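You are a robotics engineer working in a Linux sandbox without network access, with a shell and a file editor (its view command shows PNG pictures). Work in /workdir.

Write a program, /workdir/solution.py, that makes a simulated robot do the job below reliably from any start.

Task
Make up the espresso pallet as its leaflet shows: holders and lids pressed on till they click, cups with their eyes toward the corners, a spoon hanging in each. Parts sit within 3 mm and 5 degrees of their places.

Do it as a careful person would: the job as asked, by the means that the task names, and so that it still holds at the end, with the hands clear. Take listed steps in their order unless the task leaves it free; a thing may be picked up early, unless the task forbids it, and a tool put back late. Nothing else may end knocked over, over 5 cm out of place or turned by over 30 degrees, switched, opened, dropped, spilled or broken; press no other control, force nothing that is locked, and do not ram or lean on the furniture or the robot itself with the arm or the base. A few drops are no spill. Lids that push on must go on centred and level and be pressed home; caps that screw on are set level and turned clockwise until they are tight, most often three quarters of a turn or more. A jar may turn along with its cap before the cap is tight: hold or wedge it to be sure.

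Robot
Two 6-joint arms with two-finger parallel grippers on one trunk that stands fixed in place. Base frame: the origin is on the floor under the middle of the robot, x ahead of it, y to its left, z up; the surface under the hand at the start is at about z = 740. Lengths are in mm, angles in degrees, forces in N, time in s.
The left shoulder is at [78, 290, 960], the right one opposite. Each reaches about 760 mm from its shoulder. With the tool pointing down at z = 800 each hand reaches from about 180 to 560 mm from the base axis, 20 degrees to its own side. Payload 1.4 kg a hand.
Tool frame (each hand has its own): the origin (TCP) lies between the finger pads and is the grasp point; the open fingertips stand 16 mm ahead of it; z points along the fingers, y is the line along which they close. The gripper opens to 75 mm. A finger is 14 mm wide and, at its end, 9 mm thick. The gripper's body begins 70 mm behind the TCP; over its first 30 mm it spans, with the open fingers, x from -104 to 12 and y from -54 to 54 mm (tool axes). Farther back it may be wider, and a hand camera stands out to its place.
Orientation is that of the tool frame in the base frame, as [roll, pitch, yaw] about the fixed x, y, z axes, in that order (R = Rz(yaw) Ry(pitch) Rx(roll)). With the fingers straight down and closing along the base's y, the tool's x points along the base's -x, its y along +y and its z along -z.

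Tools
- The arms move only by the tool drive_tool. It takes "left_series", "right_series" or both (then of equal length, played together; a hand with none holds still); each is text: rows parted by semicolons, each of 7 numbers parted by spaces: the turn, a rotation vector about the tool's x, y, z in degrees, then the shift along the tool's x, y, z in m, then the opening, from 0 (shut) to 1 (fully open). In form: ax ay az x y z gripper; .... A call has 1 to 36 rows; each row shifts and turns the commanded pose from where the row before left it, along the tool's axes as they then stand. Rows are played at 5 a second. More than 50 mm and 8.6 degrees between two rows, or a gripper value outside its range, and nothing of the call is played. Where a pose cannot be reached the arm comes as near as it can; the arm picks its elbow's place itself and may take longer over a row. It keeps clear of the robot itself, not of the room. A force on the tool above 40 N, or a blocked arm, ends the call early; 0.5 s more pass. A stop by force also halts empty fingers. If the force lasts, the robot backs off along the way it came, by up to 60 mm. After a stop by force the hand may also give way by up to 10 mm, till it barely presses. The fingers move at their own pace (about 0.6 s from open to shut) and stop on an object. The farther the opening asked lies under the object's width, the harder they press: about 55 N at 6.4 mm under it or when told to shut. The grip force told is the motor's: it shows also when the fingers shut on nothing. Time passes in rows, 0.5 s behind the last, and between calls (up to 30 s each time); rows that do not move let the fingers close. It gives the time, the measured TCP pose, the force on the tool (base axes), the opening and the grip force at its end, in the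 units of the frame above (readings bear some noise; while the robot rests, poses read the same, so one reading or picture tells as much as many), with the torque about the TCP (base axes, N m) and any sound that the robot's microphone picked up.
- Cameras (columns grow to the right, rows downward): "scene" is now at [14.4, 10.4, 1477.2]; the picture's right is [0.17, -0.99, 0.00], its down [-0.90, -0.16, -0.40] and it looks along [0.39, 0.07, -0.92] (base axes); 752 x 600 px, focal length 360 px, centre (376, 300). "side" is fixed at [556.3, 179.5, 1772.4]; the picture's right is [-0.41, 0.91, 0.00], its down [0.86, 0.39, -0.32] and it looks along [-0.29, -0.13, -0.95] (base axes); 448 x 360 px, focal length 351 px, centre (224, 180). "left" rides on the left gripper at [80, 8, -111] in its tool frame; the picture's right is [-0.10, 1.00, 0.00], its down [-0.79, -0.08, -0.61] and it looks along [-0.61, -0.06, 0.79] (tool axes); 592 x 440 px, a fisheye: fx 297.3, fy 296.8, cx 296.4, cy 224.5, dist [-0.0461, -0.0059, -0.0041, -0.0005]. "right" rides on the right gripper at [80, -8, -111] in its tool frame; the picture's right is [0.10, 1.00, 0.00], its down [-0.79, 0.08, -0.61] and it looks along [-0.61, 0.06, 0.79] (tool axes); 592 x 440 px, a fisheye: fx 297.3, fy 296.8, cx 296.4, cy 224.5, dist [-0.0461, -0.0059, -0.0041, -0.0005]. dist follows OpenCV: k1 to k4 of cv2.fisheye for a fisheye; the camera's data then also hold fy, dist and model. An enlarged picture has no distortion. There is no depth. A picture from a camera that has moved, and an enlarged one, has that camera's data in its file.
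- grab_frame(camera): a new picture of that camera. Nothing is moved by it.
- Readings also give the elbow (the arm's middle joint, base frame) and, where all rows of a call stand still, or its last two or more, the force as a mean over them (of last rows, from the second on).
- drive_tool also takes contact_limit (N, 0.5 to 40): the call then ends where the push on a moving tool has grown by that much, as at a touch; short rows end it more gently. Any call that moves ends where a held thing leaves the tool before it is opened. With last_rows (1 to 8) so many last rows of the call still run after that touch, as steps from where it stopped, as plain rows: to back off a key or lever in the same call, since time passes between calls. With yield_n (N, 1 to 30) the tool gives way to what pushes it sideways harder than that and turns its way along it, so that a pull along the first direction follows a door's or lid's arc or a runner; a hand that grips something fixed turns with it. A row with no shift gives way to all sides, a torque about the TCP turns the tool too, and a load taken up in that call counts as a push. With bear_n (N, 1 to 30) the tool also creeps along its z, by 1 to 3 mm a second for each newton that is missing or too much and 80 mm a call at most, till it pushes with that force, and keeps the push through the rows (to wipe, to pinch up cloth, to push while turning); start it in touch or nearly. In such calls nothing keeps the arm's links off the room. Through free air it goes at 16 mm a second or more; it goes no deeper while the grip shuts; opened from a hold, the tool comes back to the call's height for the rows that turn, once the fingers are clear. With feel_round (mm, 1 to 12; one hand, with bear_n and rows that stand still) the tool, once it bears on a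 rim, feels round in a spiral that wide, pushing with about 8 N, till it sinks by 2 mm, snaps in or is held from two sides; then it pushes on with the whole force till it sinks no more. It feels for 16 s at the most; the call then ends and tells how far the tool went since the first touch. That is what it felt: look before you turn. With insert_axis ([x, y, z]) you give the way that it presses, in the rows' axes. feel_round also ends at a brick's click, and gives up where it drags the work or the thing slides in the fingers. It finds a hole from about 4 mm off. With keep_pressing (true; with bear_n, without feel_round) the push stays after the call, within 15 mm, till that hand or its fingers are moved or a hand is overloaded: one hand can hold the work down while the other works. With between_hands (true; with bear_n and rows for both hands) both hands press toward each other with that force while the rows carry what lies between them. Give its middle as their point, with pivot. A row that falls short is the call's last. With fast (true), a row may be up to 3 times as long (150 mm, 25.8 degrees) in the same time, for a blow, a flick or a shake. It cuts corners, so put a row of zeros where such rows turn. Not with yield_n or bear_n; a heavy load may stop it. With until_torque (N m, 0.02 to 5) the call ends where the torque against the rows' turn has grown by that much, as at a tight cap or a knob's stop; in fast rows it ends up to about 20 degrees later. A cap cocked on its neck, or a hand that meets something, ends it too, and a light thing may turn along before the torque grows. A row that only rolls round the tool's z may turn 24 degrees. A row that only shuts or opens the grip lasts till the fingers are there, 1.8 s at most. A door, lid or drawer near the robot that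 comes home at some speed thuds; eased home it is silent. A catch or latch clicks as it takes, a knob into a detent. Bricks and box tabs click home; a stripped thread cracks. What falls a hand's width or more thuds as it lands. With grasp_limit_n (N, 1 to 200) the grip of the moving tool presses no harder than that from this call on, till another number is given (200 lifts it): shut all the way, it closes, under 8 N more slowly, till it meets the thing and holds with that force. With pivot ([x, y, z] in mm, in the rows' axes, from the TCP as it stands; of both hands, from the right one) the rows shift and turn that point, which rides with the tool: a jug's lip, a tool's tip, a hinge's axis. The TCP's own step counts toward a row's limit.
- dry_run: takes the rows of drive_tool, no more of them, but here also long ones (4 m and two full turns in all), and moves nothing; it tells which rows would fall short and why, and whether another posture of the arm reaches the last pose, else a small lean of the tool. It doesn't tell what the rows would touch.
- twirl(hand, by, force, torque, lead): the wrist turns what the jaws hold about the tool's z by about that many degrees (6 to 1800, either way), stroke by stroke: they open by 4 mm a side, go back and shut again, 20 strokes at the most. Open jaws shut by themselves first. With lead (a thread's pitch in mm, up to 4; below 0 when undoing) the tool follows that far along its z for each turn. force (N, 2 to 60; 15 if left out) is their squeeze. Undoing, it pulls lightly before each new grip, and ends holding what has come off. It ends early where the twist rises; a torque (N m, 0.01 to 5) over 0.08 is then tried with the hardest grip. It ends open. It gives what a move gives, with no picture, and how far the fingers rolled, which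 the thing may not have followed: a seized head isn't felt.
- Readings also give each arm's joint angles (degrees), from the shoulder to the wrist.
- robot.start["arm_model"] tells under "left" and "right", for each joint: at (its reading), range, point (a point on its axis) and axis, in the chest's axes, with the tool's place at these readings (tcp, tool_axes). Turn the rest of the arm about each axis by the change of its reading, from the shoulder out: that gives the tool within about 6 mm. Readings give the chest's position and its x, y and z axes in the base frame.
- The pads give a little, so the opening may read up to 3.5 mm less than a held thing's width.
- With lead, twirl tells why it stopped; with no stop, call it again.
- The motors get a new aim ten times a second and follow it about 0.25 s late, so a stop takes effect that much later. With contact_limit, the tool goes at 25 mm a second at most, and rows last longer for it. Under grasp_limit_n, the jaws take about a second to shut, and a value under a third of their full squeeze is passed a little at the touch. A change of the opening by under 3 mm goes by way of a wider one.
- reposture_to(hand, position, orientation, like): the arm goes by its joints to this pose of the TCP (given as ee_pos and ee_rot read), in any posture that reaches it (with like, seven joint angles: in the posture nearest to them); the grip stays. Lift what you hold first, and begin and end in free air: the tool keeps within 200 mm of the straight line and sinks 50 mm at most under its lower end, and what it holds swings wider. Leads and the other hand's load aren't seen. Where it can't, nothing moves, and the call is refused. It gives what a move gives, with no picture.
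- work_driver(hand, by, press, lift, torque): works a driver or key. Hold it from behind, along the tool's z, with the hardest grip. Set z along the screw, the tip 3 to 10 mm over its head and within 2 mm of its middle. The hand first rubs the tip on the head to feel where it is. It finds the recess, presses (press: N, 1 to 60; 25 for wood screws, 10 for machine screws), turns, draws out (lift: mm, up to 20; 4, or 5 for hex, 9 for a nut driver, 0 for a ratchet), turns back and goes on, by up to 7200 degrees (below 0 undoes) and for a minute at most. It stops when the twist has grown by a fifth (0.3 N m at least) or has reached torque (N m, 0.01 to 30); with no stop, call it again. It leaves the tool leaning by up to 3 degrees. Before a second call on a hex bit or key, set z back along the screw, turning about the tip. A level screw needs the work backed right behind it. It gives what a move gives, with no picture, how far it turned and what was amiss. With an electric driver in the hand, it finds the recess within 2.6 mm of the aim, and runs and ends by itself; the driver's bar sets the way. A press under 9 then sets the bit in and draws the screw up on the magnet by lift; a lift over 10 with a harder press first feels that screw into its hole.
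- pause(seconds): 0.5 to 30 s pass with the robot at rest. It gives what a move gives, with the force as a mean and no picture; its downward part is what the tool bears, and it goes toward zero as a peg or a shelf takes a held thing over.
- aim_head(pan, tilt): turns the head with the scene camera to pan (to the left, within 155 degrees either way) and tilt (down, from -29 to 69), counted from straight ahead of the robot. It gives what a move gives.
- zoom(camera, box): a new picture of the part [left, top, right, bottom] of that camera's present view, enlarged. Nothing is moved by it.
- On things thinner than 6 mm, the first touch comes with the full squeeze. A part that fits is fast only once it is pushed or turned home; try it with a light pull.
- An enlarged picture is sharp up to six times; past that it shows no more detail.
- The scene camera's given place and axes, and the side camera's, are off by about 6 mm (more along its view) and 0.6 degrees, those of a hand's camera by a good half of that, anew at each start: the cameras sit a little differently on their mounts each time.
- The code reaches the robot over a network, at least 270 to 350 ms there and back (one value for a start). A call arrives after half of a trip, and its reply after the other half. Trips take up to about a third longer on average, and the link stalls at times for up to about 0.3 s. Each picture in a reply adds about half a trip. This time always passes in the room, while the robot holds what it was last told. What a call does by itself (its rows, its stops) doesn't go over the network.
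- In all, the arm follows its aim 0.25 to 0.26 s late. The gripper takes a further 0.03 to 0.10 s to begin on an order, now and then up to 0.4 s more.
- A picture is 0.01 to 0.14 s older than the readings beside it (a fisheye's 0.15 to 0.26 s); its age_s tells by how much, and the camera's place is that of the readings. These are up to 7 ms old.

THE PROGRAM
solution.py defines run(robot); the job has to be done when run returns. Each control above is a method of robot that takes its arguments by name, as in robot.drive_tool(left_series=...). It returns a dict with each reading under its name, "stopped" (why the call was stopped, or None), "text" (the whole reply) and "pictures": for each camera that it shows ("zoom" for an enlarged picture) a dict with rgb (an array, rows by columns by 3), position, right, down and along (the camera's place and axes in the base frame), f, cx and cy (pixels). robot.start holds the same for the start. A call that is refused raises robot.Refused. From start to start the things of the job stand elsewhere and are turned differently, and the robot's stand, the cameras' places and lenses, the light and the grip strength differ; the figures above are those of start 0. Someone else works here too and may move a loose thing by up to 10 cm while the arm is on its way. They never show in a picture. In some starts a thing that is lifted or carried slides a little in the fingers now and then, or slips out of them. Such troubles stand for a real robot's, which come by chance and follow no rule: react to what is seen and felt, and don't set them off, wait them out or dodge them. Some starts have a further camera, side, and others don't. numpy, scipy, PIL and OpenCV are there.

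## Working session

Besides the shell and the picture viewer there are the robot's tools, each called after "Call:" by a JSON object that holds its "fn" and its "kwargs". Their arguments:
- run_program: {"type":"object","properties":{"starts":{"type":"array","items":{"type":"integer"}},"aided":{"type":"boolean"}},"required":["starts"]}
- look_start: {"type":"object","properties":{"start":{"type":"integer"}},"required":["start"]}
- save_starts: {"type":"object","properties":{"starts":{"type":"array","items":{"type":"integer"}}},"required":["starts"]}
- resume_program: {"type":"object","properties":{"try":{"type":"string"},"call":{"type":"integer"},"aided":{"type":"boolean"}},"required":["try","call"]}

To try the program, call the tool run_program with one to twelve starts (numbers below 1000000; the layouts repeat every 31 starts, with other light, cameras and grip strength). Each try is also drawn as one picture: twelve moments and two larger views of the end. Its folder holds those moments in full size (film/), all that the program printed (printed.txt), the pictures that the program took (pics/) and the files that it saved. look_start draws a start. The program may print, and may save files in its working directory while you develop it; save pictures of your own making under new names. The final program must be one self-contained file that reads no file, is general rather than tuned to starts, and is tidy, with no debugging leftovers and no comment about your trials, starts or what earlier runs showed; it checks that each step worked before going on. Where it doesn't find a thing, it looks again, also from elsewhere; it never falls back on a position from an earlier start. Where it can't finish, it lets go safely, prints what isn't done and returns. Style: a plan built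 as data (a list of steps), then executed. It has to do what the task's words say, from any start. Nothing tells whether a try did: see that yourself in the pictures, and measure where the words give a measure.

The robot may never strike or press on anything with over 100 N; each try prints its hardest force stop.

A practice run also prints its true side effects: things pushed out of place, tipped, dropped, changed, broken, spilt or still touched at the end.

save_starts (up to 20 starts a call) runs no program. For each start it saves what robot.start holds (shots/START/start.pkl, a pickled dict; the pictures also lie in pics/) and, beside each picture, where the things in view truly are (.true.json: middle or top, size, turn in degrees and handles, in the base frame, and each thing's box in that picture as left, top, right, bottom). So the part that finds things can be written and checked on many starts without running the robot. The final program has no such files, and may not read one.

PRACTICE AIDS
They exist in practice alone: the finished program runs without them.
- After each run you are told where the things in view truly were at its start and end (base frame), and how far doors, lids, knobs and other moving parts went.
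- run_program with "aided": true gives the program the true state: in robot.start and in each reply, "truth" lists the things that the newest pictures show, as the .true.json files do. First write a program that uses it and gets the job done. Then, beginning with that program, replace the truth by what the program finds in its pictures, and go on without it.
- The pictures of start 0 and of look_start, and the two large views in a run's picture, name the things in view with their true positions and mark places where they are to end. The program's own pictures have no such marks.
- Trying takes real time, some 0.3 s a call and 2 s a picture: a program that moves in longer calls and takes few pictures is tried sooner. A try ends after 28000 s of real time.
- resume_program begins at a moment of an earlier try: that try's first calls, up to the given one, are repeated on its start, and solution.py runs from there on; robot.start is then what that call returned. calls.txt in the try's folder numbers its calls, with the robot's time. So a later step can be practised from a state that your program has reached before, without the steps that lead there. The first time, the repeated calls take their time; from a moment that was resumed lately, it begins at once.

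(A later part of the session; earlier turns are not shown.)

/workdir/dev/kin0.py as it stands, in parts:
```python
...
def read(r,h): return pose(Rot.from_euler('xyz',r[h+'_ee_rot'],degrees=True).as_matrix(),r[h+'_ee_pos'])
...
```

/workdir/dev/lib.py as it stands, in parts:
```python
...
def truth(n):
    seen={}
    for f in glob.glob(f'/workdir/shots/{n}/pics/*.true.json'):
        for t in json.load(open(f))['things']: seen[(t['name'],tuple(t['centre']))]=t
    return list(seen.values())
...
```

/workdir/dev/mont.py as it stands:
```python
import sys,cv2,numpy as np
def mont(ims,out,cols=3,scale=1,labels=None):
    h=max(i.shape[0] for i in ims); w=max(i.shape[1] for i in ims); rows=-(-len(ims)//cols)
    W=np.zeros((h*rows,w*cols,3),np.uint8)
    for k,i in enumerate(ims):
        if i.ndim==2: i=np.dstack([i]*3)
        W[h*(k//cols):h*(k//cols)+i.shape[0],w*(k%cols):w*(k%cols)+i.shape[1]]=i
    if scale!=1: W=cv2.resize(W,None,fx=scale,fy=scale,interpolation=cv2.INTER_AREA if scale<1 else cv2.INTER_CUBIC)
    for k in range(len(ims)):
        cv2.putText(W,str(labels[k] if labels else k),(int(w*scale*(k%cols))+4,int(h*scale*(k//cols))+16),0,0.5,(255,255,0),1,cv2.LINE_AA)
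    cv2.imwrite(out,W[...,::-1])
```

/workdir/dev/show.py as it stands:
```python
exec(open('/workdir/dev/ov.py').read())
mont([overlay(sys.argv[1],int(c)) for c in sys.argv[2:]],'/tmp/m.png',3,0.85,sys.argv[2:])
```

View /workdir/start0/pics/000_scene.png

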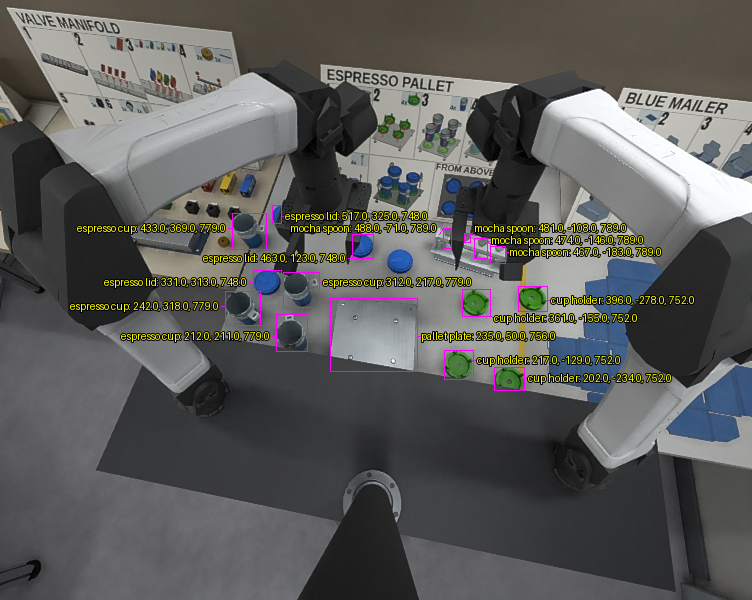

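```bash
cd /workdir && ls pics runs/013_start3 | head -60; cat /tmp/cup.py /tmp/lid.py /tmp/pl.py; cat dev/lf.py; grep -v "^\[[0-9]*\] *settle" runs/013_start3/log.txt | sed -n '1,60p' | cut -c1-200
```

```text
pics:
m.png
m1.png
m2.png

runs/013_start3:
calls.txt
ck101.pkl
ck130.pkl
ck161.pkl
ck188.pkl
ck215.pkl
ck240.pkl
ck266.pkl
ck299.pkl
ck334.pkl
ck373.pkl
ck378.pkl
ck413.pkl
ck433.pkl
ck454.pkl
ck48.pkl
ck486.pkl
ck524.pkl
ck74.pkl
film
film.png
log.txt
pics
printed.txt
seen.pkl
solution.py
exec(open('dev/ov.py').read())
V=[view(r,c) for r in ('013_start3','013_start9') for c,s in seen(r).items() if s[2] in('cup','load cup') and not np.allclose(s[6],s[7]) and c<240 and (s[2]!='cup' or s[7][2,3]<760)][::2]
V+= [view('013_start3',c) for c in (188,215,240)]
print(len(V))
def mk(p):
    return placed([Solid(lathe([(p['r0'],p['z0']),(p['r1'],p['z1'])]),'blue'),Solid(lathe([(p['b0'],p['z1']),(p['b1'],p['z2'])]),'any',step=2),Solid(lathe([(p['c0'],p['z2']),(p['c1'],p['H']-p['k']),(p['c1']-.3,p['H'])]),'any',step=2),Solid(lathe([(p['ri'],p['H']+.1)]),'dark',flat=True),
     Solid(np.r_[box((22,p['e']-1),(-p['w'],p['w']),(p['e0'],p['e1'])),box((p['e'],),(1-p['w'],p['w']-1),(p['e0'],p['e1']))],'any',step=1),Solid(box((p['s0'],p['s1']),(-p['sw'],p['sw']),(p['e1']+.1,)),'dark',step=.6,flat=True)])
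p0=dict(r0=19.4,z0=3,r1=23.5,z1=52.7,b0=24.45,b1=25.4,z2=63.8,c0=24.4,c1=25.5,H=78,k=1,ri=23.9,e=41.8,w=7.8,e0=52,e1=63.8,s0=33.9,s1=38.5,sw=4.7)
p,poses=bundle(mk,p0,V,fixed=('H','c1'),doubt=(5,5,5,.5,.5,3),widths=(1.,.7,.5,.4))
print(np.array([to_twist(inv(v[1])@q) for q,v in zip(poses,V)]).std(0))
mont([draw(V[i][0],mk(p),poses[i],V[i][0].hid) for i in range(0,len(V),len(V)//6)][:6],'/tmp/m2.png',3,0.8)
exec(open('dev/ov.py').read())
V=[view(r,c) for r in ('013_start3','013_start9') for c,s in seen(r).items() if s[2] in('lid','load lid') and not np.allclose(s[6],s[7])][::2]
print(len(V))
def mk(p):
    tab=np.r_[lathe([(p['c'],p['tz'])],p['x0']+p['c'],p['w']-p['c'],12),lathe([(p['c'],p['tz'])],p['x0']+p['c'],p['c']-p['w'],12),lathe([(p['c2'],p['tz'])],p['x1']-p['c2'],p['w']-p['c2'],24),lathe([(p['c2'],p['tz'])],p['x1']-p['c2'],p['c2']-p['w'],24)]
    return placed([Solid(lathe([(p['r'],0),(p['r1'],p['h']),(p['r2'],p['h2'])]),'blue','lid'),Solid(lathe([(p['r3'],11),(p['r3'],p['h3'])]),'blue','lid'),Solid(tab,'light','lid',.7,flat=True)])
p0=dict(r=29,r1=29,h=11,r2=27.5,h2=12.3,r3=25.6,h3=14.5,tz=15.3,x0=-3.5,x1=21.5,w=5.2,c=2,c2=4.5)
p,poses=bundle(mk,p0,V,fixed=('r',),doubt=(5,5,5,.5,.5,3),widths=(1.,.7,.5,.4))
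print(np.array([to_twist(inv(v[1])@q) for q,v in zip(poses,V)]).std(0))
mont([draw(V[i][0],mk(p),poses[i],V[i][0].hid) for i in range(0,len(V),len(V)//6)][:6],'/tmp/m1.png',3,0.8)
exec(open('dev/ov.py').read())
V=[view_in(r,c) for r in ('013_start3','013_start9') for c,s in seen(r).items() if s[2]=='plate' and not np.allclose(s[6],s[7]) and c<160]
print(len(V))
def mk(p):
    st=Solid(lathe([(p['sr'],0),(p['sr'],p['sh']),(p['st'],4)],count=24),'any',step=1.); sc=Solid(lathe([(p['cr'],0),(p['cr']-.2,p['ch'])],count=24),'any',step=1.)
    return placed([Solid(box((-85,85),(-85,85),(-p['t'],0)),'any',step=3)])+[(h,shift(i*a,j*a)) for i,j in SIGNS for h,a in ((st,p['sa']),(sc,p['ca']))]
p0=dict(t=2.5,sr=4.5,sh=2.6,st=3.1,cr=3.5,ch=1.5,sa=43,ca=73)
p,poses=bundle(mk,p0,V,doubt=(5,5,5,.5,.5,3),widths=(1.5,1.,.7,.5,.4))
D=np.array([to_twist(inv(v[1])@q) for q,v in zip(poses,V)]); print(D.mean(0),D.std(0))
mont([draw(V[i][0],mk(p),poses[i],V[i][0].hid) for i in range(0,len(V),len(V)//6)][:6],'/tmp/m.png',3,0.9)
exec(open('/workdir/dev/lib.py').read())
# corners of the leaflet read off the montage (offset 90,40; tile 570x400)
C={0:[(233,166),(402,187),(443,45),(231,25)],1:[(763,153),(926,163),(942,32),(757,24)],3:[(214,562),(367,577),(392,446),(210,422)],
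   8:[(1353,992),(1497,997),(1512,881),(1343,877)],9:[(203,1358),(363,1371),(386,1231),(190,1217)],11:[(1391,1360),(1529,1372),(1544,1257),(1391,1245)]}
for n,c in C.items():
    P=Picture(Mosaic(n).grab_frame('scene')['pictures']['scene']); px=np.array(c,float)-[570*(n%3),400*(n//3)]+[90,40]
    def res(v):
        x,y,yaw,w,h,a=v; T=standing(x,y,740,yaw)@turn(1,a)
        return (P.project(apply(T,[(0,w/2,0),(0,-w/2,0),(0,-w/2,h),(0,w/2,h)]))-px).ravel()
    r=least_squares(res,[600,100,0,400,280,30]); print(n,r.x,abs(r.fun).max().round(1))
[23] 19
[35] calibrate 6 e [0.5 -0.8 0.1 1.1 2. 8.8 16.2 1.3 -1.6 0.7 0. -0.1] m [0.9 -1.5 2.1] 0.82/132 0.82/566 0.83/570
[48] calibrate 6 e [-0.7 1. -1. -0.2 1.1 -0.8 5.3 -0.3 4.2 -0.3 -0.1 0. ] m [1.2 4.2 -0.6] 0.96/154 0.84/1096 0.84/1094
[48] checkpoint
[48] next_move ==== left holder [417.2 -46.1] h75 p0 -> [286.9 149.4 767. ] base plate drop 0 cost 2.8 t142.2 
[52] sight holder True [415.8 -46. 742.1] y-22.1 t0.3 d[-1.4 0.2 2.1 0.3] 0.89/80/t0.52 0.96/203
[54] sight holder True [415.9 -46.1 742.4] y-22.2 t0.5 d[0.1 -0.1 0.3 -0. ] 0.88/78/t0.49 0.91/192
[60] sight_load holder w54.3 t0.6 d[0.2 -0.1 0.4 0.1 -0.1 0.1] 0.92/66/t0.43 0.92/170
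[62] sight plate True [331. 106.4 767.6] y0.4 t0.1 d[1. -0.1 0.6 0.3] 0.82/106 0.82/107
[63] sight_load holder w54.3 t0.4 d[-0. -0. 0.1 0.1 0. 0. ] 0.93/67/t0.37 0.90/167
[65] sight plate True [330.6 106.2 767.4] y0.3 t0.1 d[-0.4 -0.3 -0.2 -0.1] 0.84/118 0.84/118
[66] sight_load holder w54.3 t0.0 d[0. 0. -0. 0. 0. 0.] 0.93/67/t0.39 0.90/166
[70]  drive {'contact_limit': 7} F [-3.3, 0.9, -1.4] z 788.0 w 54.3 stopped in row 5 (left hand): the force on the tool changed by as much as was asked; the commanded p ['heard: snap']
[70] lower [-0.4 -0.5 -1.3 0.2 0.1 -0.1] 
[73] sight plate True [330.7 106.6 766.6] y0.2 t0.8 d[0. 0.4 -0.8 -0.2] 0.76/179 0.89/316
[74] sight holder True [287.6 149.3 765.2] y-89.8 t0.5 d[0.1 -0.1 -0.6 0. ] 0.82/46/t0.52 0.95/168
[74] result [0.1 -0.1 -0.6 0.2 0.2 0. ]
[74] truth [('holder', [272.0, 154.0, 780.0], -180.0, 0)]
[74] checkpoint
[74] next_move ==== right holder [459.6 -244. ] h345 p8 -> [287.8 63.4 766.7] base plate drop 0 cost 2.6 t194.5 
[77] sight holder True [456.6 -247.7 735. ] y17.1 t0.4 d[-3. -3.7 -5. 0.4] 0.87/77/t0.47 0.91/191
[81] sight holder True [456.1 -247.3 735.3] y17.0 t0.7 d[-0.5 0.4 0.3 -0.2] 0.84/74/t0.48 0.87/181
[86] sight_load holder w53.9 t1.0 d[0.4 0.6 -0.9 0.3 0.2 0.2] 0.93/66/t0.35 0.85/154
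[88] sight plate True [328.4 113. 770.3] y0.2 t0.2 d[-2.3 6.4 3.7 0. ] 0.75/109 0.84/155
[89] sight_load holder w53.9 t0.9 d[0. -0. -0.1 0.1 -0.1 0.3] 0.82/58/t0.28 0.85/159
[93] sight plate True [327.7 113. 770.8] y0.2 t0.2 d[-0.6 0. 0.5 0. ] 0.79/117 0.74/182
[94] sight_load holder w53.9 t0.1 d[0. -0. -0. 0.1 -0. 0.2] 0.92/65/t0.35 0.90/168
[97]  drive {'contact_limit': 7} F [1.8, 4.8, 1.7] z 791.0 w 53.9 stopped in row 5 (right hand): the force on the tool changed by as much as was asked; the commanded  ['heard: snap']
[97] lower [1. 1.3 -2. 0.1 -0.4 0. ] 
[100] sight plate True [328.3 113. 770.1] y0.2 t1.0 d[0.5 -0. -0.7 -0.1] 0.65/195 0.71/381
[101] sight holder True [285.5 70.3 767.8] y90.7 t0.7 d[0.1 0.4 -1.2 0.5] 0.79/41/t0.52 0.94/132
[101] result [0.1 0.4 -1.2 -0.3 0.1 0.5]
[101] truth [('holder', [272.0, 67.0, 780.0], 91.0, 0)]
[101] checkpoint
[101] next_move ==== left holder [257.3 -73.7] h15 p-8 -> [371.1 156.1 771.1] base plate drop 0 cost 3.5 t241.8 
[105] sight holder True [257.1 -75.1 741.9] y8.0 t0.3 d[-0.3 -1.3 1.9 1. ] 0.85/77/t0.53 0.92/194
[107] sight holder True [256.3 -75.6 742.2] y7.9 t0.5 d[-0.8 -0.6 0.3 -0.1] 0.84/76/t0.56 0.92/194
[113] sight_load holder w53.6 t0.6 d[0.8 -0.2 -0.5 0.2 0.1 0.2] 0.94/67/t0.51 0.94/177
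[116] sight plate True [327.8 105.7 768.5] y0.4 t1.2 d[-0.4 -7.3 -1.6 0.3] 0.71/108 0.74/193
[117] sight_load holder w53.6 t0.9 d[0.1 0. -0.2 0. 0. 0.1] 0.94/67/t0.50 0.90/169
[121] sight plate True [327.3 103.7 769.1] y0.3 t1.7 d[-0.5 -2. 0.6 -0.1] 0.80/149 0.72/232
[122] sight_load holder w53.6 t1.3 d[0. 0. -0. -0. -0. -0.2] 0.94/67/t0.50 0.88/165
[126]  drive {'contact_limit': 7} F [1.3, -0.1, 0.5] z 787.3 w 53.6 stopped in row 6 (left hand): the force on the tool changed by as much as was asked; the commanded p ['heard: snap']
[126] lower [0.3 -0.1 -2.4 0.3 0. -0.1] 
[129] sight plate True [328.9 103.8 766.9] y0.2 t1.1 d[1.6 0.1 -2.2 -0.1] 0.71/224 0.65/378
[130] sight holder True [371.6 146.7 766.9] y-89.7 t0.8 d[-0.1 -0.2 -0.6 0.1] 0.85/51/t0.54 0.92/158
[130] result [-0.1 -0.2 -0.6 0.2 0.3 0.1]
[130] truth [('holder', [357.0, 153.0, 780.0], 90.0, 0)]
[130] checkpoint
[130] next_move ==== right holder [319.5 -180.8] h45 p0 -> [372. 61. 767.9] base plate drop 0 cost 2.8 t298.0 
[133] sight holder True [317.6 -178.9 736.9] y-8.2 t0.4 d[-1.9 1.9 -3.1 0.7] 0.90/81/t0.47 0.93/194
[135] sight holder True [317.1 -178.4 737.2] y-8.1 t0.6 d[-0.4 0.5 0.3 0.1] 0.87/77/t0.47 0.89/184
[139] sight_load holder w53.9 t0.8 d[-0.3 0.6 -0.9 0. -0. 0.3] 0.89/62/t0.49 0.88/165
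[141] sight plate True [329.7 108.1 765.4] y0.6 t1.2 d[0.8 4.3 -1.5 0.4] 0.58/70 0.54/167
[142] sight_load holder w53.9 t1.5 d[0. -0. 0. 0. 0.1 0.1] 0.90/64/t0.42 0.88/165
[147] sight plate True [329.3 108.2 766.6] y0.3 t1.0 d[-0.4 0.1 1.3 -0.3] 0.72/86 0.63/186
[148] sight_load holder w53.9 t1.4 d[0. -0. -0. 0.1 -0.1 0. ] 0.90/64/t0.43 0.87/163
[150]  drive {'contact_limit': 7} F [-0.8, -1.2, -0.7] z 797.4 w 53.9 stopped in row 3 (right hand): the force on the tool changed by as much as was asked; the commanded  
[150] lower [0.6 1.2 5.8 0.1 -0.4 0.2] 
[156]  drive  F [-4.5, -5.3, 2.4] z 789.4 w 53.9  ['heard: snap']
```

```bash
cd /workdir && grep -v "^\[[0-9]*\] *settle" runs/013_start3/log.txt | sed -n '61,260p' | cut -c1-170
```

```text
[160] sight plate True [330.1 108.1 767.2] y-0.1 t1.1 d[0.8 -0.1 0.6 -0.4] 0.61/160 0.54/317
[161] sight holder True [374. 63.2 765.3] y-89.8 t0.9 d[1. -1.8 -2.7 0.3] 0.83/45/t0.44 0.92/140
[161] result [1. -1.8 -2.7 0.2 -0.1 0.3]
[161] truth [('holder', [358.0, 67.0, 780.0], -89.0, 0)]
[161] checkpoint
[161] next_move ==== left cup [430.7 289.9] h180 p8 -> [287.2 151.2 770.9] base plate drop 0 cost 2.3 t352.0 
[164] sight cup True [429.6 291.5 743.8] y168.2 t0.6 d[-1.1 1.6 3.8 1.4] 0.84/157/t0.56 0.87/215
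[166] sight cup True [429.9 292.2 743.4] y168.2 t0.6 d[0.3 0.7 -0.4 0.1] 0.84/157/t0.73 0.89/224
[172] sight_load cup w49.2 t0.8 d[-0.6 -0. -1.5 0.3 -0.5 0.4] 0.68/109/t0.72 0.74/167
[174] sight plate True [330.8 104.8 768.8] y0.7 t1.0 d[0.7 -3.2 1.5 0.8] 0.74/208 0.71/334
[175] sight_load cup w49.2 t0.9 d[0.1 0.1 0. -0.1 0.1 0.1] 0.74/118/t0.77 0.76/172
[179] sight plate True [331.1 105.1 768.4] y0.8 t1.0 d[0.3 0.3 -0.3 0.1] 0.73/208 0.70/344
[180] sight_load cup w49.2 t1.3 d[0. -0. 0. -0. 0. 0.] 0.72/116/t0.77 0.75/168
[184]  drive {'contact_limit': 7} F [-2.3, 0.8, 0.8] z 849.1 w 49.2 stopped in row 9 (left hand): the force on the tool changed by as much as was asked; the commanded p 
[184] lower [-1.6 1.9 4.3 0.2 0.2 -0.2] 
[187] sight plate True [330.4 104.7 769.2] y0.6 t0.5 d[-0.7 -0.5 0.7 -0.2] 0.66/359 0.69/646
[188] sight cup True [286.4 148.6 776.3] y135.3 t0.4 d[-0.6 1.4 3.1 -0.2] 0.91/144/t0.75 0.87/206
[188] result [-0.6 1.4 3.1 0.2 -0.3 -0.2]
[188] truth [('cup', [267.0, 158.0, 811.0], 135.0, 0), ('holder', [271.0, 152.0, 780.0], -180.0, 0)]
[188] checkpoint
[188] next_move ==== left cup [412.1 387.6] h150 p8 -> [287.8 61.3 774.1] base plate drop 0 cost 2.3 t400.5 
[190] sight cup True [409.7 389.9 743.4] y-90.8 t1.1 d[-2.3 2.2 3.4 -0.9] 0.76/143/t0.67 0.90/221
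[193] sight cup True [409.6 390.4 743. ] y-90.6 t1.3 d[-0.1 0.6 -0.4 0.1] 0.89/165/t0.76 0.92/226
[198] sight_load cup w49.4 t1.3 d[1.1 -0.2 0. 0.3 0. 0.2] 0.78/125/t0.73 0.84/184
[200] sight plate True [329.5 105.5 770.2] y0.5 t0.4 d[-0.9 0.8 1. -0. ] 0.47/126 0.49/183
[201] sight_load cup w49.4 t0.3 d[0.3 0.1 -1.7 0.1 -0.2 0.4] 0.71/115/t0.69 0.73/162
[206] sight plate True [329.9 105.7 770.3] y0.7 t0.3 d[0.4 0.3 0.1 0.1] 0.48/131 0.54/197
[207] sight_load cup w49.4 t0.4 d[0.2 -0. 0.1 -0. 0.1 0. ] 0.70/113/t0.69 0.73/161
[211]  drive {'contact_limit': 7} F [-2.2, 1.1, 1.7] z 850.5 w 49.4 stopped in row 10 (left hand): the force on the tool changed by as much as was asked; the commanded  
[211] lower [-1.1 0.3 2.8 0.2 0.5 0.4] 
[214] sight plate True [330.2 105.9 770. ] y0.6 t0.6 d[0.3 0.2 -0.3 -0.1] 0.49/316 0.49/430
[215] sight cup True [286.2 62.5 777.1] y-134.0 t0.6 d[-1.4 0.1 2.8 0.4] 0.83/130/t0.75 0.87/195
[215] result [-1.4 0.1 2.8 0.1 0. 0.4]
[215] truth [('cup', [267.0, 61.0, 811.0], -135.0, 0), ('holder', [272.0, 66.0, 780.0], 91.0, 0)]
[215] checkpoint
[215] next_move ==== left cup [283.9 239.6] h225 p0 -> [372.6 149.4 774.7] base plate drop 0 cost 2.6 t443.5 
[217] sight cup True [283.5 241.2 742.3] y164.9 t0.5 d[-0.4 1.6 2.3 0.7] 0.87/159/t0.67 0.90/222
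[220] sight cup True [283.5 241.4 741.8] y164.9 t0.5 d[-0.1 0.2 -0.5 0.1] 0.90/163/t0.72 0.91/225
[225] sight_load cup w49.9 t0.7 d[0.3 0.1 0.5 0. -0.1 0.5] 0.90/146/t0.69 0.88/197
[227] sight plate True [328.8 104. 769.8] y0.4 t0.5 d[-1.4 -1.9 -0.2 -0.2] 0.49/128 0.52/182
[228] sight_load cup w49.9 t0.3 d[0.3 0. -0.2 -0. 0.1 -0.2] 0.78/126/t0.63 0.85/191
[231] sight plate True [330. 104.8 769.3] y0.7 t0.5 d[1.3 0.8 -0.5 0.2] 0.49/135 0.51/189
[232] sight_load cup w49.9 t1.2 d[-0. 0.2 -0.4 -0.3 -0.4 0.4] 0.73/117/t0.62 0.80/179
[236]  drive {'contact_limit': 7} F [-0.2, 0.8, 0.8] z 848.6 w 49.9 stopped in row 10 (left hand): the force on the tool changed by as much as was asked; the commanded  
[236] lower [-1.1 1.6 3.2 0.3 -0.2 0.1] 
[239] sight plate True [328.6 104.4 769.1] y0.4 t0.2 d[-1.5 -0.4 -0.2 -0.2] 0.54/345 0.61/523
[240] sight cup True [371.3 148.8 777.5] y46.2 t0.1 d[0.1 1.1 3.8 0.7] 0.84/132/t0.69 0.87/197
[240] result [0.1 1.1 3.8 -0.1 -0.2 0.7]
[240] truth [('cup', [363.0, 158.0, 811.0], 46.0, 0), ('holder', [357.0, 153.0, 780.0], 90.0, 0)]
[240] checkpoint
[240] next_move ==== left cup [309.7 360.3] h15 p8 -> [371.9 61.7 773.4] base plate drop 0 cost 5.4 t486.2 
[242] sight cup True [308.4 363.7 742.6] y-8.8 t0.7 d[-1.3 3.3 2.6 -2. ] 0.89/165/t0.48 0.85/185
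[245] sight cup True [308.1 364.2 742.2] y-3.3 t0.8 d[-0.2 0.5 -0.4 5.5] 0.93/173/t0.56 0.91/181
[251] sight_load cup w49.6 t1.0 d[0. 0.2 -1.6 2.2 -0.6 14.8] 0.80/128/t0.36 0.75/130
[253] sight plate True [330.7 107.1 769. ] y0.6 t0.7 d[2.1 2.8 -0.1 0.1] 0.53/148 0.55/202
[254] sight_load cup w49.6 t0.3 d[0.3 0.1 -0.3 0.1 0. -0. ] 0.81/132/t0.42 0.77/133
[257] sight plate True [330.5 106.8 769.2] y0.5 t0.8 d[-0.2 -0.4 0.2 -0.1] 0.52/145 0.52/198
[258] sight_load cup w49.6 t0.7 d[0.1 -0.1 -0.1 0. -0. -0.1] 0.77/126/t0.37 0.76/131
[262]  drive {'contact_limit': 7} F [6.1, -4.2, 1.0] z 851.1 w 49.6 stopped in row 9 (left hand): the force on the tool changed by as much as was asked; the commanded p 
[262] lower [-3. -0.2 6.4 -0.1 0.5 0. ] 
[265] sight plate True [331. 105.8 768.6] y0.8 t0.9 d[0.5 -1. -0.6 0.3] 0.50/271 0.49/340
[266] sight cup True [371.9 64.1 777.8] y-38.3 t0.7 d[-2.6 0.7 4.2 6. ] 0.89/142/t0.38 0.83/161
[266] result [-2.6 0.7 4.2 0.3 -0.6 6. ]
[266] truth [('cup', [365.0, 63.0, 811.0], -36.0, 0), ('holder', [358.0, 67.0, 780.0], -89.0, 0)]
[266] checkpoint
[266] next_move ==== left lid [545. 261.5] h135 p8 -> [286.8 150.5 843.7] base cup drop 0 cost 2.8 t528.9 
[268] sight lid True [539.9 260.3 746.4] y-145.4 t0.2 d[-5.1 -1.2 6.4 1.4] 1.00/95/t0.60 0.75/118
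[273] sight lid True [539.8 260.5 745.9] y-144.2 t0.4 d[-0.1 0.2 -0.5 1.2] 1.00/104/t0.72 0.82/134
[277] sight_load lid w57.8 t0.5 d[0.2 0.2 -0. -0.3 -0.1 -0.6] 1.00/80/t0.73 0.77/105
[279] sight plate True [331. 102.2 764.9] y0.6 t0.7 d[-0. -3.6 -3.7 -0.2] 0.49/330 0.51/443
[280] sight cup True [287.7 147.2 773.4] y136.8 t0.8 d[0.8 1. 1.7 1.5] 0.68/55/t0.43 0.70/105
[281] sight_load lid w57.8 t0.7 d[-0.1 -0. 0.3 0.4 -0.2 2.8] 1.00/81/t0.79 0.79/110
[285] sight plate True [331.8 103. 764.1] y1.0 t0.9 d[0.8 0.7 -0.8 0.5] 0.54/341 0.58/471
[286] sight cup True [288.3 147.5 772.8] y137.0 t1.2 d[0.2 -0.1 0.4 -0.3] 0.60/29/t0.50 0.68/80
[287] sight_load lid w57.8 t0.5 d[-0. 0. 0. -0.1 -0.1 -0.4] 1.00/82/t0.71 0.83/116
[291]  drive {'contact_limit': 7} F [1.2, -1.3, 1.6] z 865.7 w 57.8 stopped in row 6 (left hand): the force on the tool changed by as much as was asked; the commanded p 
[291] lower [-1.3 1.1 3.6 -0.2 -0.2 0. ] 
[292]  drive  F [-3.4, 3.2, 6.3] z 864.8 w 57.8  
[293]  drive  F [-1.9, 0.9, 11.1] z 864.3 w 57.8  
[294]  drive  F [-1.5, -0.9, 15.1] z 863.5 w 57.8  ['heard: snap']
[298] sight plate True [331.1 102.6 765.4] y0.7 t0.7 d[-0.6 -0.3 1.2 -0.4] 0.48/390 0.49/531
[299] sight lid True [286.9 148.2 844.6] y138.3 t0.8 d[0.1 0.7 2.2 1.7] 0.97/90/t0.62 0.72/113
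[299] result [0.1 0.7 2.2 0.1 0.2 1.7]
[299] truth [('lid', [273.0, 152.0, 847.0], 136.0, 0)]
[299] checkpoint
[299] next_move ==== left lid [544.1 354.2] h135 p8 -> [286.4 59.3 840.3] base cup drop 0 cost 2.8 t577.9 
[301] sight lid True [538. 352.9 746.3] y-99.5 t0.3 d[-6.1 -1.3 6.3 4.1] 1.00/94/t0.52 0.78/121
[306] sight lid True [537.9 353. 745.9] y-99.0 t0.7 d[-0.1 0.1 -0.4 0.5] 1.00/104/t0.60 0.79/129
[312] sight_load lid w57.9 t1.1 d[-0.9 0.1 -0.1 -0.1 -0.4 -0.7] 1.00/78/t0.67 0.76/103
[314] sight plate True [331.1 107. 768.3] y0.9 t0.5 d[0. 4.3 2.9 0.2] 0.44/269 0.48/372
[315] sight cup True [287.5 63.6 774.3] y-132.3 t0.6 d[0.1 0.2 -1.2 1.4] 0.67/38/t0.54 0.78/94
[316] sight_load lid w57.9 t0.5 d[-0.1 0. 0.1 0.3 -0.2 2.6] 1.00/79/t0.85 0.88/120
[320] sight plate True [330.7 106.9 767.8] y0.8 t0.4 d[-0.4 -0.1 -0.4 -0.1] 0.50/287 0.50/387
[321] sight cup True [287. 63.7 774. ] y-132.6 t0.3 d[-0. 0.1 -0.2 -0.2] 0.53/26/t0.65 0.70/82
[322] sight_load lid w57.9 t0.8 d[-0.1 -0. 0.1 -0.1 -0.3 -0.4] 1.00/78/t0.81 0.84/115
[326]  drive {'contact_limit': 7} F [-1.8, 0.8, 0.8] z 865.6 w 57.9 stopped in row 7 (left hand): the force on the tool changed by as much as was asked; the commanded p 
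[326] lower [-0.3 -0. 3.2 -0.2 -0.1 0.1] 
[328]  drive  F [-0.8, 0.4, 9.1] z 864.7 w 57.9  
[329]  drive  F [-0.4, 0.2, 10.4] z 863.8 w 57.9  ['heard: snap']
[333] sight plate True [330.6 106.3 768.3] y0.7 t0.7 d[-0.1 -0.6 0.4 -0.1] 0.53/404 0.49/512
[334] sight lid True [286. 63.6 845.6] y-131.3 t0.3 d[-0.8 0.1 2.8 1.5] 0.96/92/t0.72 0.78/121
[334] result [-0.8 0.1 2.8 -0.1 -0.1 1.5]
[334] truth [('lid', [273.0, 67.0, 847.0], -134.0, 0)]
[334] checkpoint
[334] next_move ==== left lid [507.4 85.2] h255 p8 -> [373.3 151.9 843.9] base cup drop 0 cost 3.0 t632.6 
[337] sight lid True [505.2 87.9 741.9] y173.5 t0.0 d[-2.2 2.8 1.9 5.8] 0.44/43/t0.43 0.49/76
[342] sight lid True [502.3 82.6 746.5] y167.0 t0.4 d[-2.8 -5.3 4.6 -6.5] 1.00/105/t0.63 0.82/134
[349] sight_load lid w57.9 t0.7 d[-0.7 -0. -1.1 0.5 -0.2 0.7] 0.78/62/t0.76 0.68/94
[352] sight plate True [330.1 103.3 765.3] y0.4 t0.3 d[-0.5 -3. -2.9 -0.3] 0.54/297 0.49/380
[353] sight cup True [370.6 148.5 775.1] y44.4 t0.1 d[-2.4 0.8 1.7 -1.6] 0.82/61/t0.46 0.75/110
[354] sight_load lid w57.9 t0.8 d[-0. -0.1 0.3 -0. 0.1 -2.9] 1.00/78/t0.82 0.84/117
[359] sight plate True [331.4 103.8 764.6] y0.6 t0.2 d[1.2 0.5 -0.7 0.3] 0.60/366 0.58/508
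[360] sight cup True [371.5 149.5 775.1] y44.6 t0.2 d[-0.1 0.2 0.5 -0.1] 0.70/37/t0.67 0.70/86
[361] sight_load lid w57.9 t0.3 d[0. 0. -0.1 0.5 -0.1 3.7] 1.00/80/t0.79 0.81/113
[365]  drive {'contact_limit': 7} F [0.5, 0.6, 2.0] z 864.6 w 57.9 stopped in row 7 (left hand): the force on the tool changed by as much as was asked; the commanded p 
[365] lower [-1. 0.7 2. 0.1 -0.1 0.1] 
[367]  drive  F [-1.3, 0.1, 8.4] z 863.2 w 57.9  
[368]  drive  F [0.8, -0.3, 13.0] z 861.9 w 57.9  ['heard: snap']
[372] sight plate True [331.1 104.3 766.9] y0.4 t0.4 d[-0.3 0.5 2.3 -0.2] 0.57/409 0.53/556
[373] sight lid True [371.4 149.8 845.5] y46.0 t0.1 d[-0. 0. 0.3 1.6] 0.98/95/t0.77 0.78/124
[373] result [-0. 0. 0.3 0.1 -0. 1.6]
[373] truth []
[373] checkpoint
[373] next_move ==== left lid [536.4 171.5] h45 p8 -> [371.4 61.7 843.3] base cup drop 0 cost 2.9 t692.5 
[375] sight lid False [536.4 171.5 740. ] y-82.0 t0.0 d[0. 0. 0. 0.] 0.39/38
[375] the lid is not where it was
[378] checkpoint
[378] next_move ==== left lid [465.9 133.2] h15 p8 -> [371.4 61.7 843.3] base cup drop 0 cost 3.8 t707.5 
[380] sight lid True [463.4 132.8 745.9] y-80.5 t0.2 d[-2.5 -0.5 5.9 -3.6] 1.00/96/t0.60 0.80/123
[384] sight lid True [463.6 132.9 745.9] y-76.9 t0.4 d[0.2 0.2 -0. 3.7] 1.00/104/t0.70 0.83/130
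[391] sight_load lid w58.1 t0.6 d[0.9 0.2 0.7 -0.2 -0.2 -0.5] 1.00/82/t0.73 0.83/112
[393] sight plate True [331.5 105.9 766.7] y0.9 t1.1 d[0.4 1.6 -0.2 0.5] 0.57/230 0.55/305
[394] sight cup True [372.1 64.1 775.5] y-38.2 t0.5 d[-0.5 -0.1 -0.2 -0. ] 0.76/59 0.78/61
[395] sight_load lid w58.1 t0.5 d[0. 0. -0.1 0.4 0. 3.4] 1.00/83/t0.76 0.83/112
[399] sight plate True [331.5 105.7 766.4] y1.1 t1.2 d[0. -0.2 -0.3 0.2] 0.54/218 0.51/284
[400] sight cup True [371.9 64.1 775.6] y-38.0 t0.8 d[-0.4 -0. 0.1 0. ] 0.65/33 0.63/32
[401] sight_load lid w58.1 t0.8 d[-0. 0. 0. -0.4 -0.1 -3.4] 1.00/83/t0.77 0.83/112
[405]  drive {'contact_limit': 7} F [-0.8, 1.9, 0.8] z 866.3 w 58.1 stopped in row 7 (left hand): the force on the tool changed by as much as was asked; the commanded p 
[405] lower [-0.2 -0.5 2.3 0.1 0.1 -0.2] 
[407]  drive  F [2.4, -1.9, 8.6] z 865.2 w 58.1  
[408]  drive  F [3.0, -2.8, 11.4] z 863.9 w 58.1  ['heard: snap']
[412] sight plate True [330.6 104.8 769.4] y0.7 t1.8 d[-0.9 -0.9 3. -0.3] 0.54/247 0.52/365
[413] sight lid True [371.4 64.2 846.1] y-41.9 t0.9 d[0.2 -0.3 -0.4 -3.6] 1.00/96/t0.62 0.80/121
[413] result [0.2 -0.3 -0.4 0.2 -0.4 -3.6]
[413] truth [('lid', [359.0, 68.0, 847.0], -40.0, 0)]
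[413] checkpoint
[413] next_move ==== left spoon [551.5 -35. ] h0 p38 -> [399.7 42.1 855.6] base cup drop 9 cost 7.0 t761.3 
[415] sight rack False [547.2 -91.8 740. ] y-4.3 t0.0 d[0. 0. 0. -0.] 0.37/183
[415] the spoon is not where it was
[433] checkpoint
[433] next_move ==== left spoon [548.6 -72.9] h0 p45 -> [399.7 42.1 855.6] base cup drop 22 cost 8.0 t775.4 
[436] sight rack False [547.2 -91.8 740. ] y-4.3 t0.0 d[0. 0. 0. -0.] 0.40/209
[436] the spoon is not where it was
[454] checkpoint
[454] next_move ==== left spoon [545.8 -110.8] h0 p45 -> [399.7 42.1 855.6] base cup drop 22 cost 10.1 t811.5 
[457] sight rack True [554.5 -93.9 744.3] y-3.1 t1.0 d[7.3 -2. 4.3 1.1] 0.46/194 0.50/211
[458] sight spoon True [550.9 -111.4 822.7] y-3.2 t1.2 d[-1.6 0.5 3.2 -0.1] 0.62/64 0.71/76
[461] sight rack True [553.5 -96.6 745.3] y-3.5 t1.3 d[-1. -2.8 1.1 -0.4] 0.53/235 0.53/238
[462] sight spoon True [544.5 -111.2 824.1] y-3.4 t1.3 d[-5.3 2.5 0.2 0.3] 0.91/105 0.92/107
[470] sight_load spoon w16.7 t3.1 d[-0. -0.1 -0.8 1. 2. -1.9] 0.95/104 0.94/104
[472] sight plate True [333.3 105.4 768.6] y0.0 t1.7 d[2.7 0.7 -0.9 -0.7] 0.85/109 0.75/132
[473] sight cup True [373.1 63.1 777.9] y-39.0 t1.2 d[0.2 -0.1 -0.1 0. ] 1.00/76 0.79/99
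[474] sight_load spoon w16.7 t1.4 d[-0.1 0. 0.2 0.1 0.3 0.1] 0.95/105 0.95/105
[478] sight plate True [332.9 105.9 768.8] y0.4 t1.2 d[-0.3 0.5 0.3 0.4] 0.69/126 0.70/161
[479] sight cup True [373.3 63. 777.7] y-38.6 t1.2 d[0.2 -0.8 -0.2 -0. ] 0.87/103 0.76/125
[480] sight_load spoon w16.7 t1.4 d[0. -0. -0.1 0. -0.1 0.1] 0.94/104 0.94/104
[482]  drive {'contact_limit': 7} F [-0.4, -1.3, 2.7] z 884.6 w 16.7  
[482] lower [0.4 -2.1 22. 0.1 0.1 0. ] 
[485] sight plate True [331.1 104.7 768.9] y0.5 t1.4 d[-1.8 -1.3 0.1 0.1] 0.58/119 0.54/138
[486] sight spoon True [397.1 43.9 854.6] y-38.4 t1.4 d[-2.4 2.7 -0.6 0.1] 0.96/24 0.96/24
[486] result [-2.4 2.7 -0.6 0. 0. 0.1]
[486] truth [('spoon', [386.0, 46.0, 823.0], 142.0, 7)]
[486] checkpoint
[486] next_move ==== right spoon [549. -152.1] h0 p38 -> [397.4 177.7 854.1] base cup drop 9 cost 7.0 t881.7 
[489] sight rack True [542.1 -97.4 745.2] y-5.6 t1.5 d[-11.4 -0.8 -0.2 -2.1] 0.42/103 0.50/123
[490] sight spoon True [532. -152.1 819.8] y-6.3 t1.9 d[-3.3 0.3 -1.6 -0.6] 0.61/52 0.64/54
[495] sight rack True [543.9 -96.1 742.1] y-5.7 t2.2 d[1.8 1.3 -3.1 -0. ] 0.62/173 0.60/169
[496] sight spoon True [540.8 -150.9 815.3] y-6.9 t2.6 d[7.9 -0.5 -1.5 -0.6] 0.98/88 0.98/86
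[505] sight_load spoon w16.7 t2.4 d[0.1 0.5 -0. 0.2 0.3 0.3] 0.92/97 0.93/100
[507] sight plate True [334.5 102.2 770.1] y1.2 t0.5 d[3.5 -2.5 1.2 0.7] 0.65/125 0.56/141
[508] sight cup True [374.5 149.1 779.7] y45.3 t0.4 d[0.3 0.8 -0.4 0. ] 0.98/125 0.75/135
[509] sight_load spoon w16.7 t1.6 d[-0.3 0. 0.4 -0.4 0.1 -0.5] 0.93/100 0.93/100
[514] sight plate True [334.9 102.7 769.2] y0.8 t0.6 d[0.3 0.5 -0.9 -0.4] 0.63/137 0.59/167
[515] sight cup True [375.4 149.7 778.7] y44.8 t0.6 d[0.3 0.3 -0.4 0. ] 0.96/121 0.78/137
[516] sight_load spoon w16.7 t0.2 d[-0.2 0. 0.2 -0.3 0.1 -0.3] 0.93/100 0.93/99
[520]  drive {'contact_limit': 7} F [-2.5, -1.9, -1.0] z 915.3 w 16.7 stopped in row 9 (right hand): the force on the tool changed by as much as was asked; the commanded 
[520] lower [4.9 7.7 50.6 2.3 -1.5 -0.1] 
[523] sight plate True [333.4 104.1 769.7] y0.2 t0.4 d[-1.5 1.4 0.5 -0.6] 0.65/83 0.55/98
[524] sight spoon False [399.6 175.3 856.6] y44.2 t0.7 d[0. 0. 0. 0.] 0.19/6
[524] result [-0. -0. -0. 0. -0. 0.]
[524] truth [('spoon', [377.0, 156.0, 855.0], -159.0, 84)]
[524] checkpoint
[524] ot))
 ~~~~^^^^^^^^^^^^
 File "solution.py", line 1442, in main
 for k in (3,2,1,0): place(('s',k),SPOON,W.got['c',k],EYE@shift(z=HANG))
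 ~~~~~^^^^^^^^^^^^^^^^^^^^^^^^^^^^^^^^^^^^^^^^^^^^^^
 File "solution.py", line 1429, in place
 m=W.planner.next_move([p for p in B.all_of(kind) if not p.done],base,offset)
 File "solution.py", line 1366, in g
```

View /workdir/runs/013_start3/film.png

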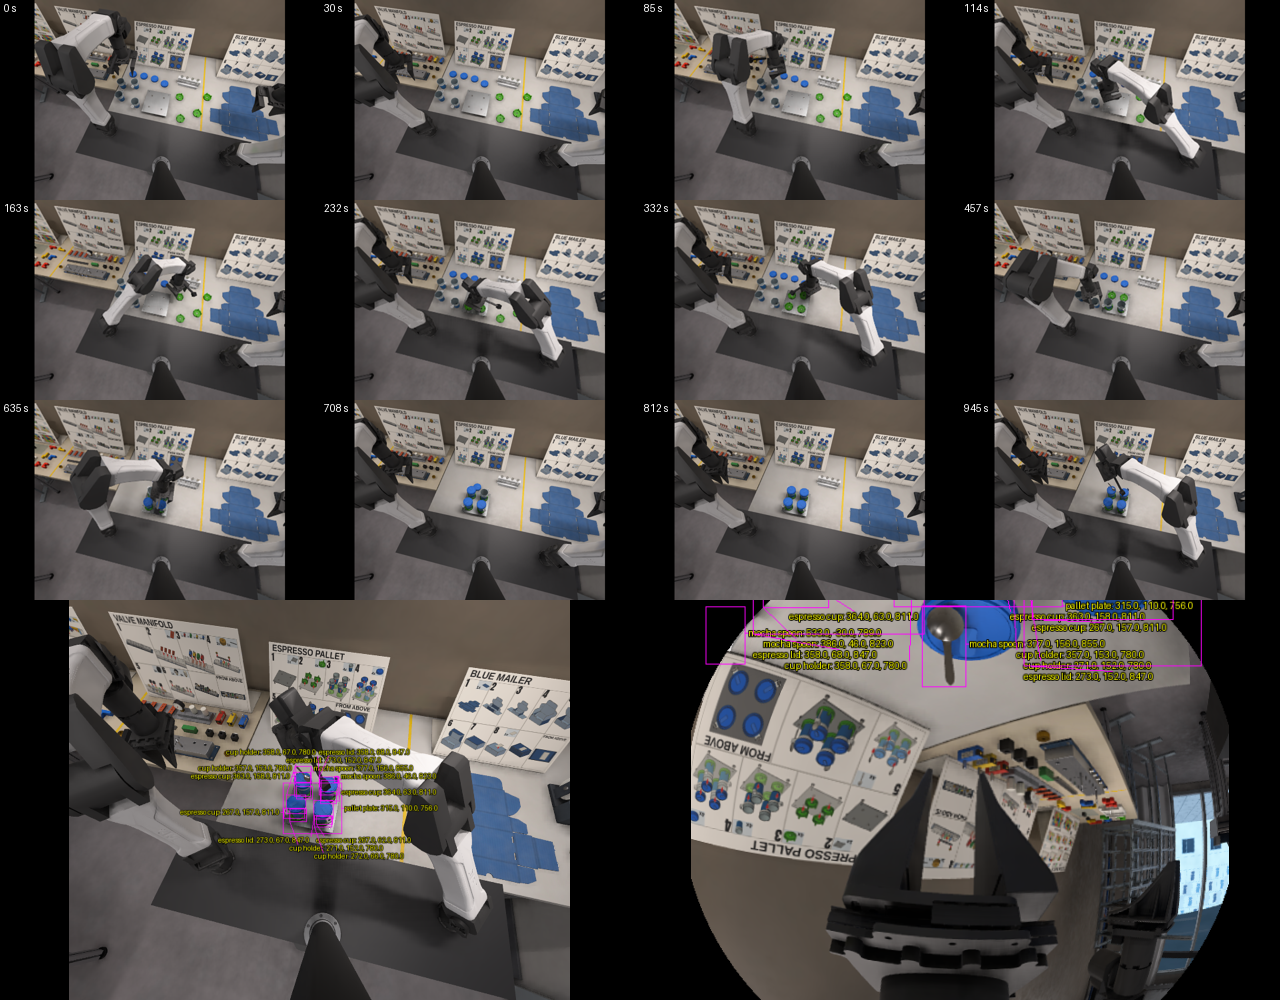

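```bash
cd /workdir && python3 - <<'E'
exec(open('dev/lib.py').read())
seen_={}
for n in range(12):
    for t in truth(n):
        seen_.setdefault(t['name'],[]).append((tuple(t['size']),t['centre'][2],t['yaw']))
for k,v in seen_.items():
    print(k,sorted(set((a,b) for a,b,c in v))[:8])
print(truth(0)[0])
E
```

```text
pallet plate [((170.0, 170.0, 31.0), 756.0)]
espresso cup [((68.0, 51.0, 78.0), 779.0)]
mocha spoon [((5.0, 20.0, 82.0), 789.0)]
cup holder [((57.0, 57.0, 25.0), 752.0)]
espresso lid [((60.0, 58.0, 16.0), 748.0)]
{'name': 'pallet plate', 'centre': [235.0, 50.0, 756.0], 'size': [170.0, 170.0, 31.0], 'yaw': -85.0, 'tilt': 0, 'foot_top_z': [740.0, 771.0], 'box': [91, -20, 298, 152]}
```

```bash
cd /workdir && python3 dev/show.py 013_start3 214 265 314 372 412 485
```

```text
(no output)
```

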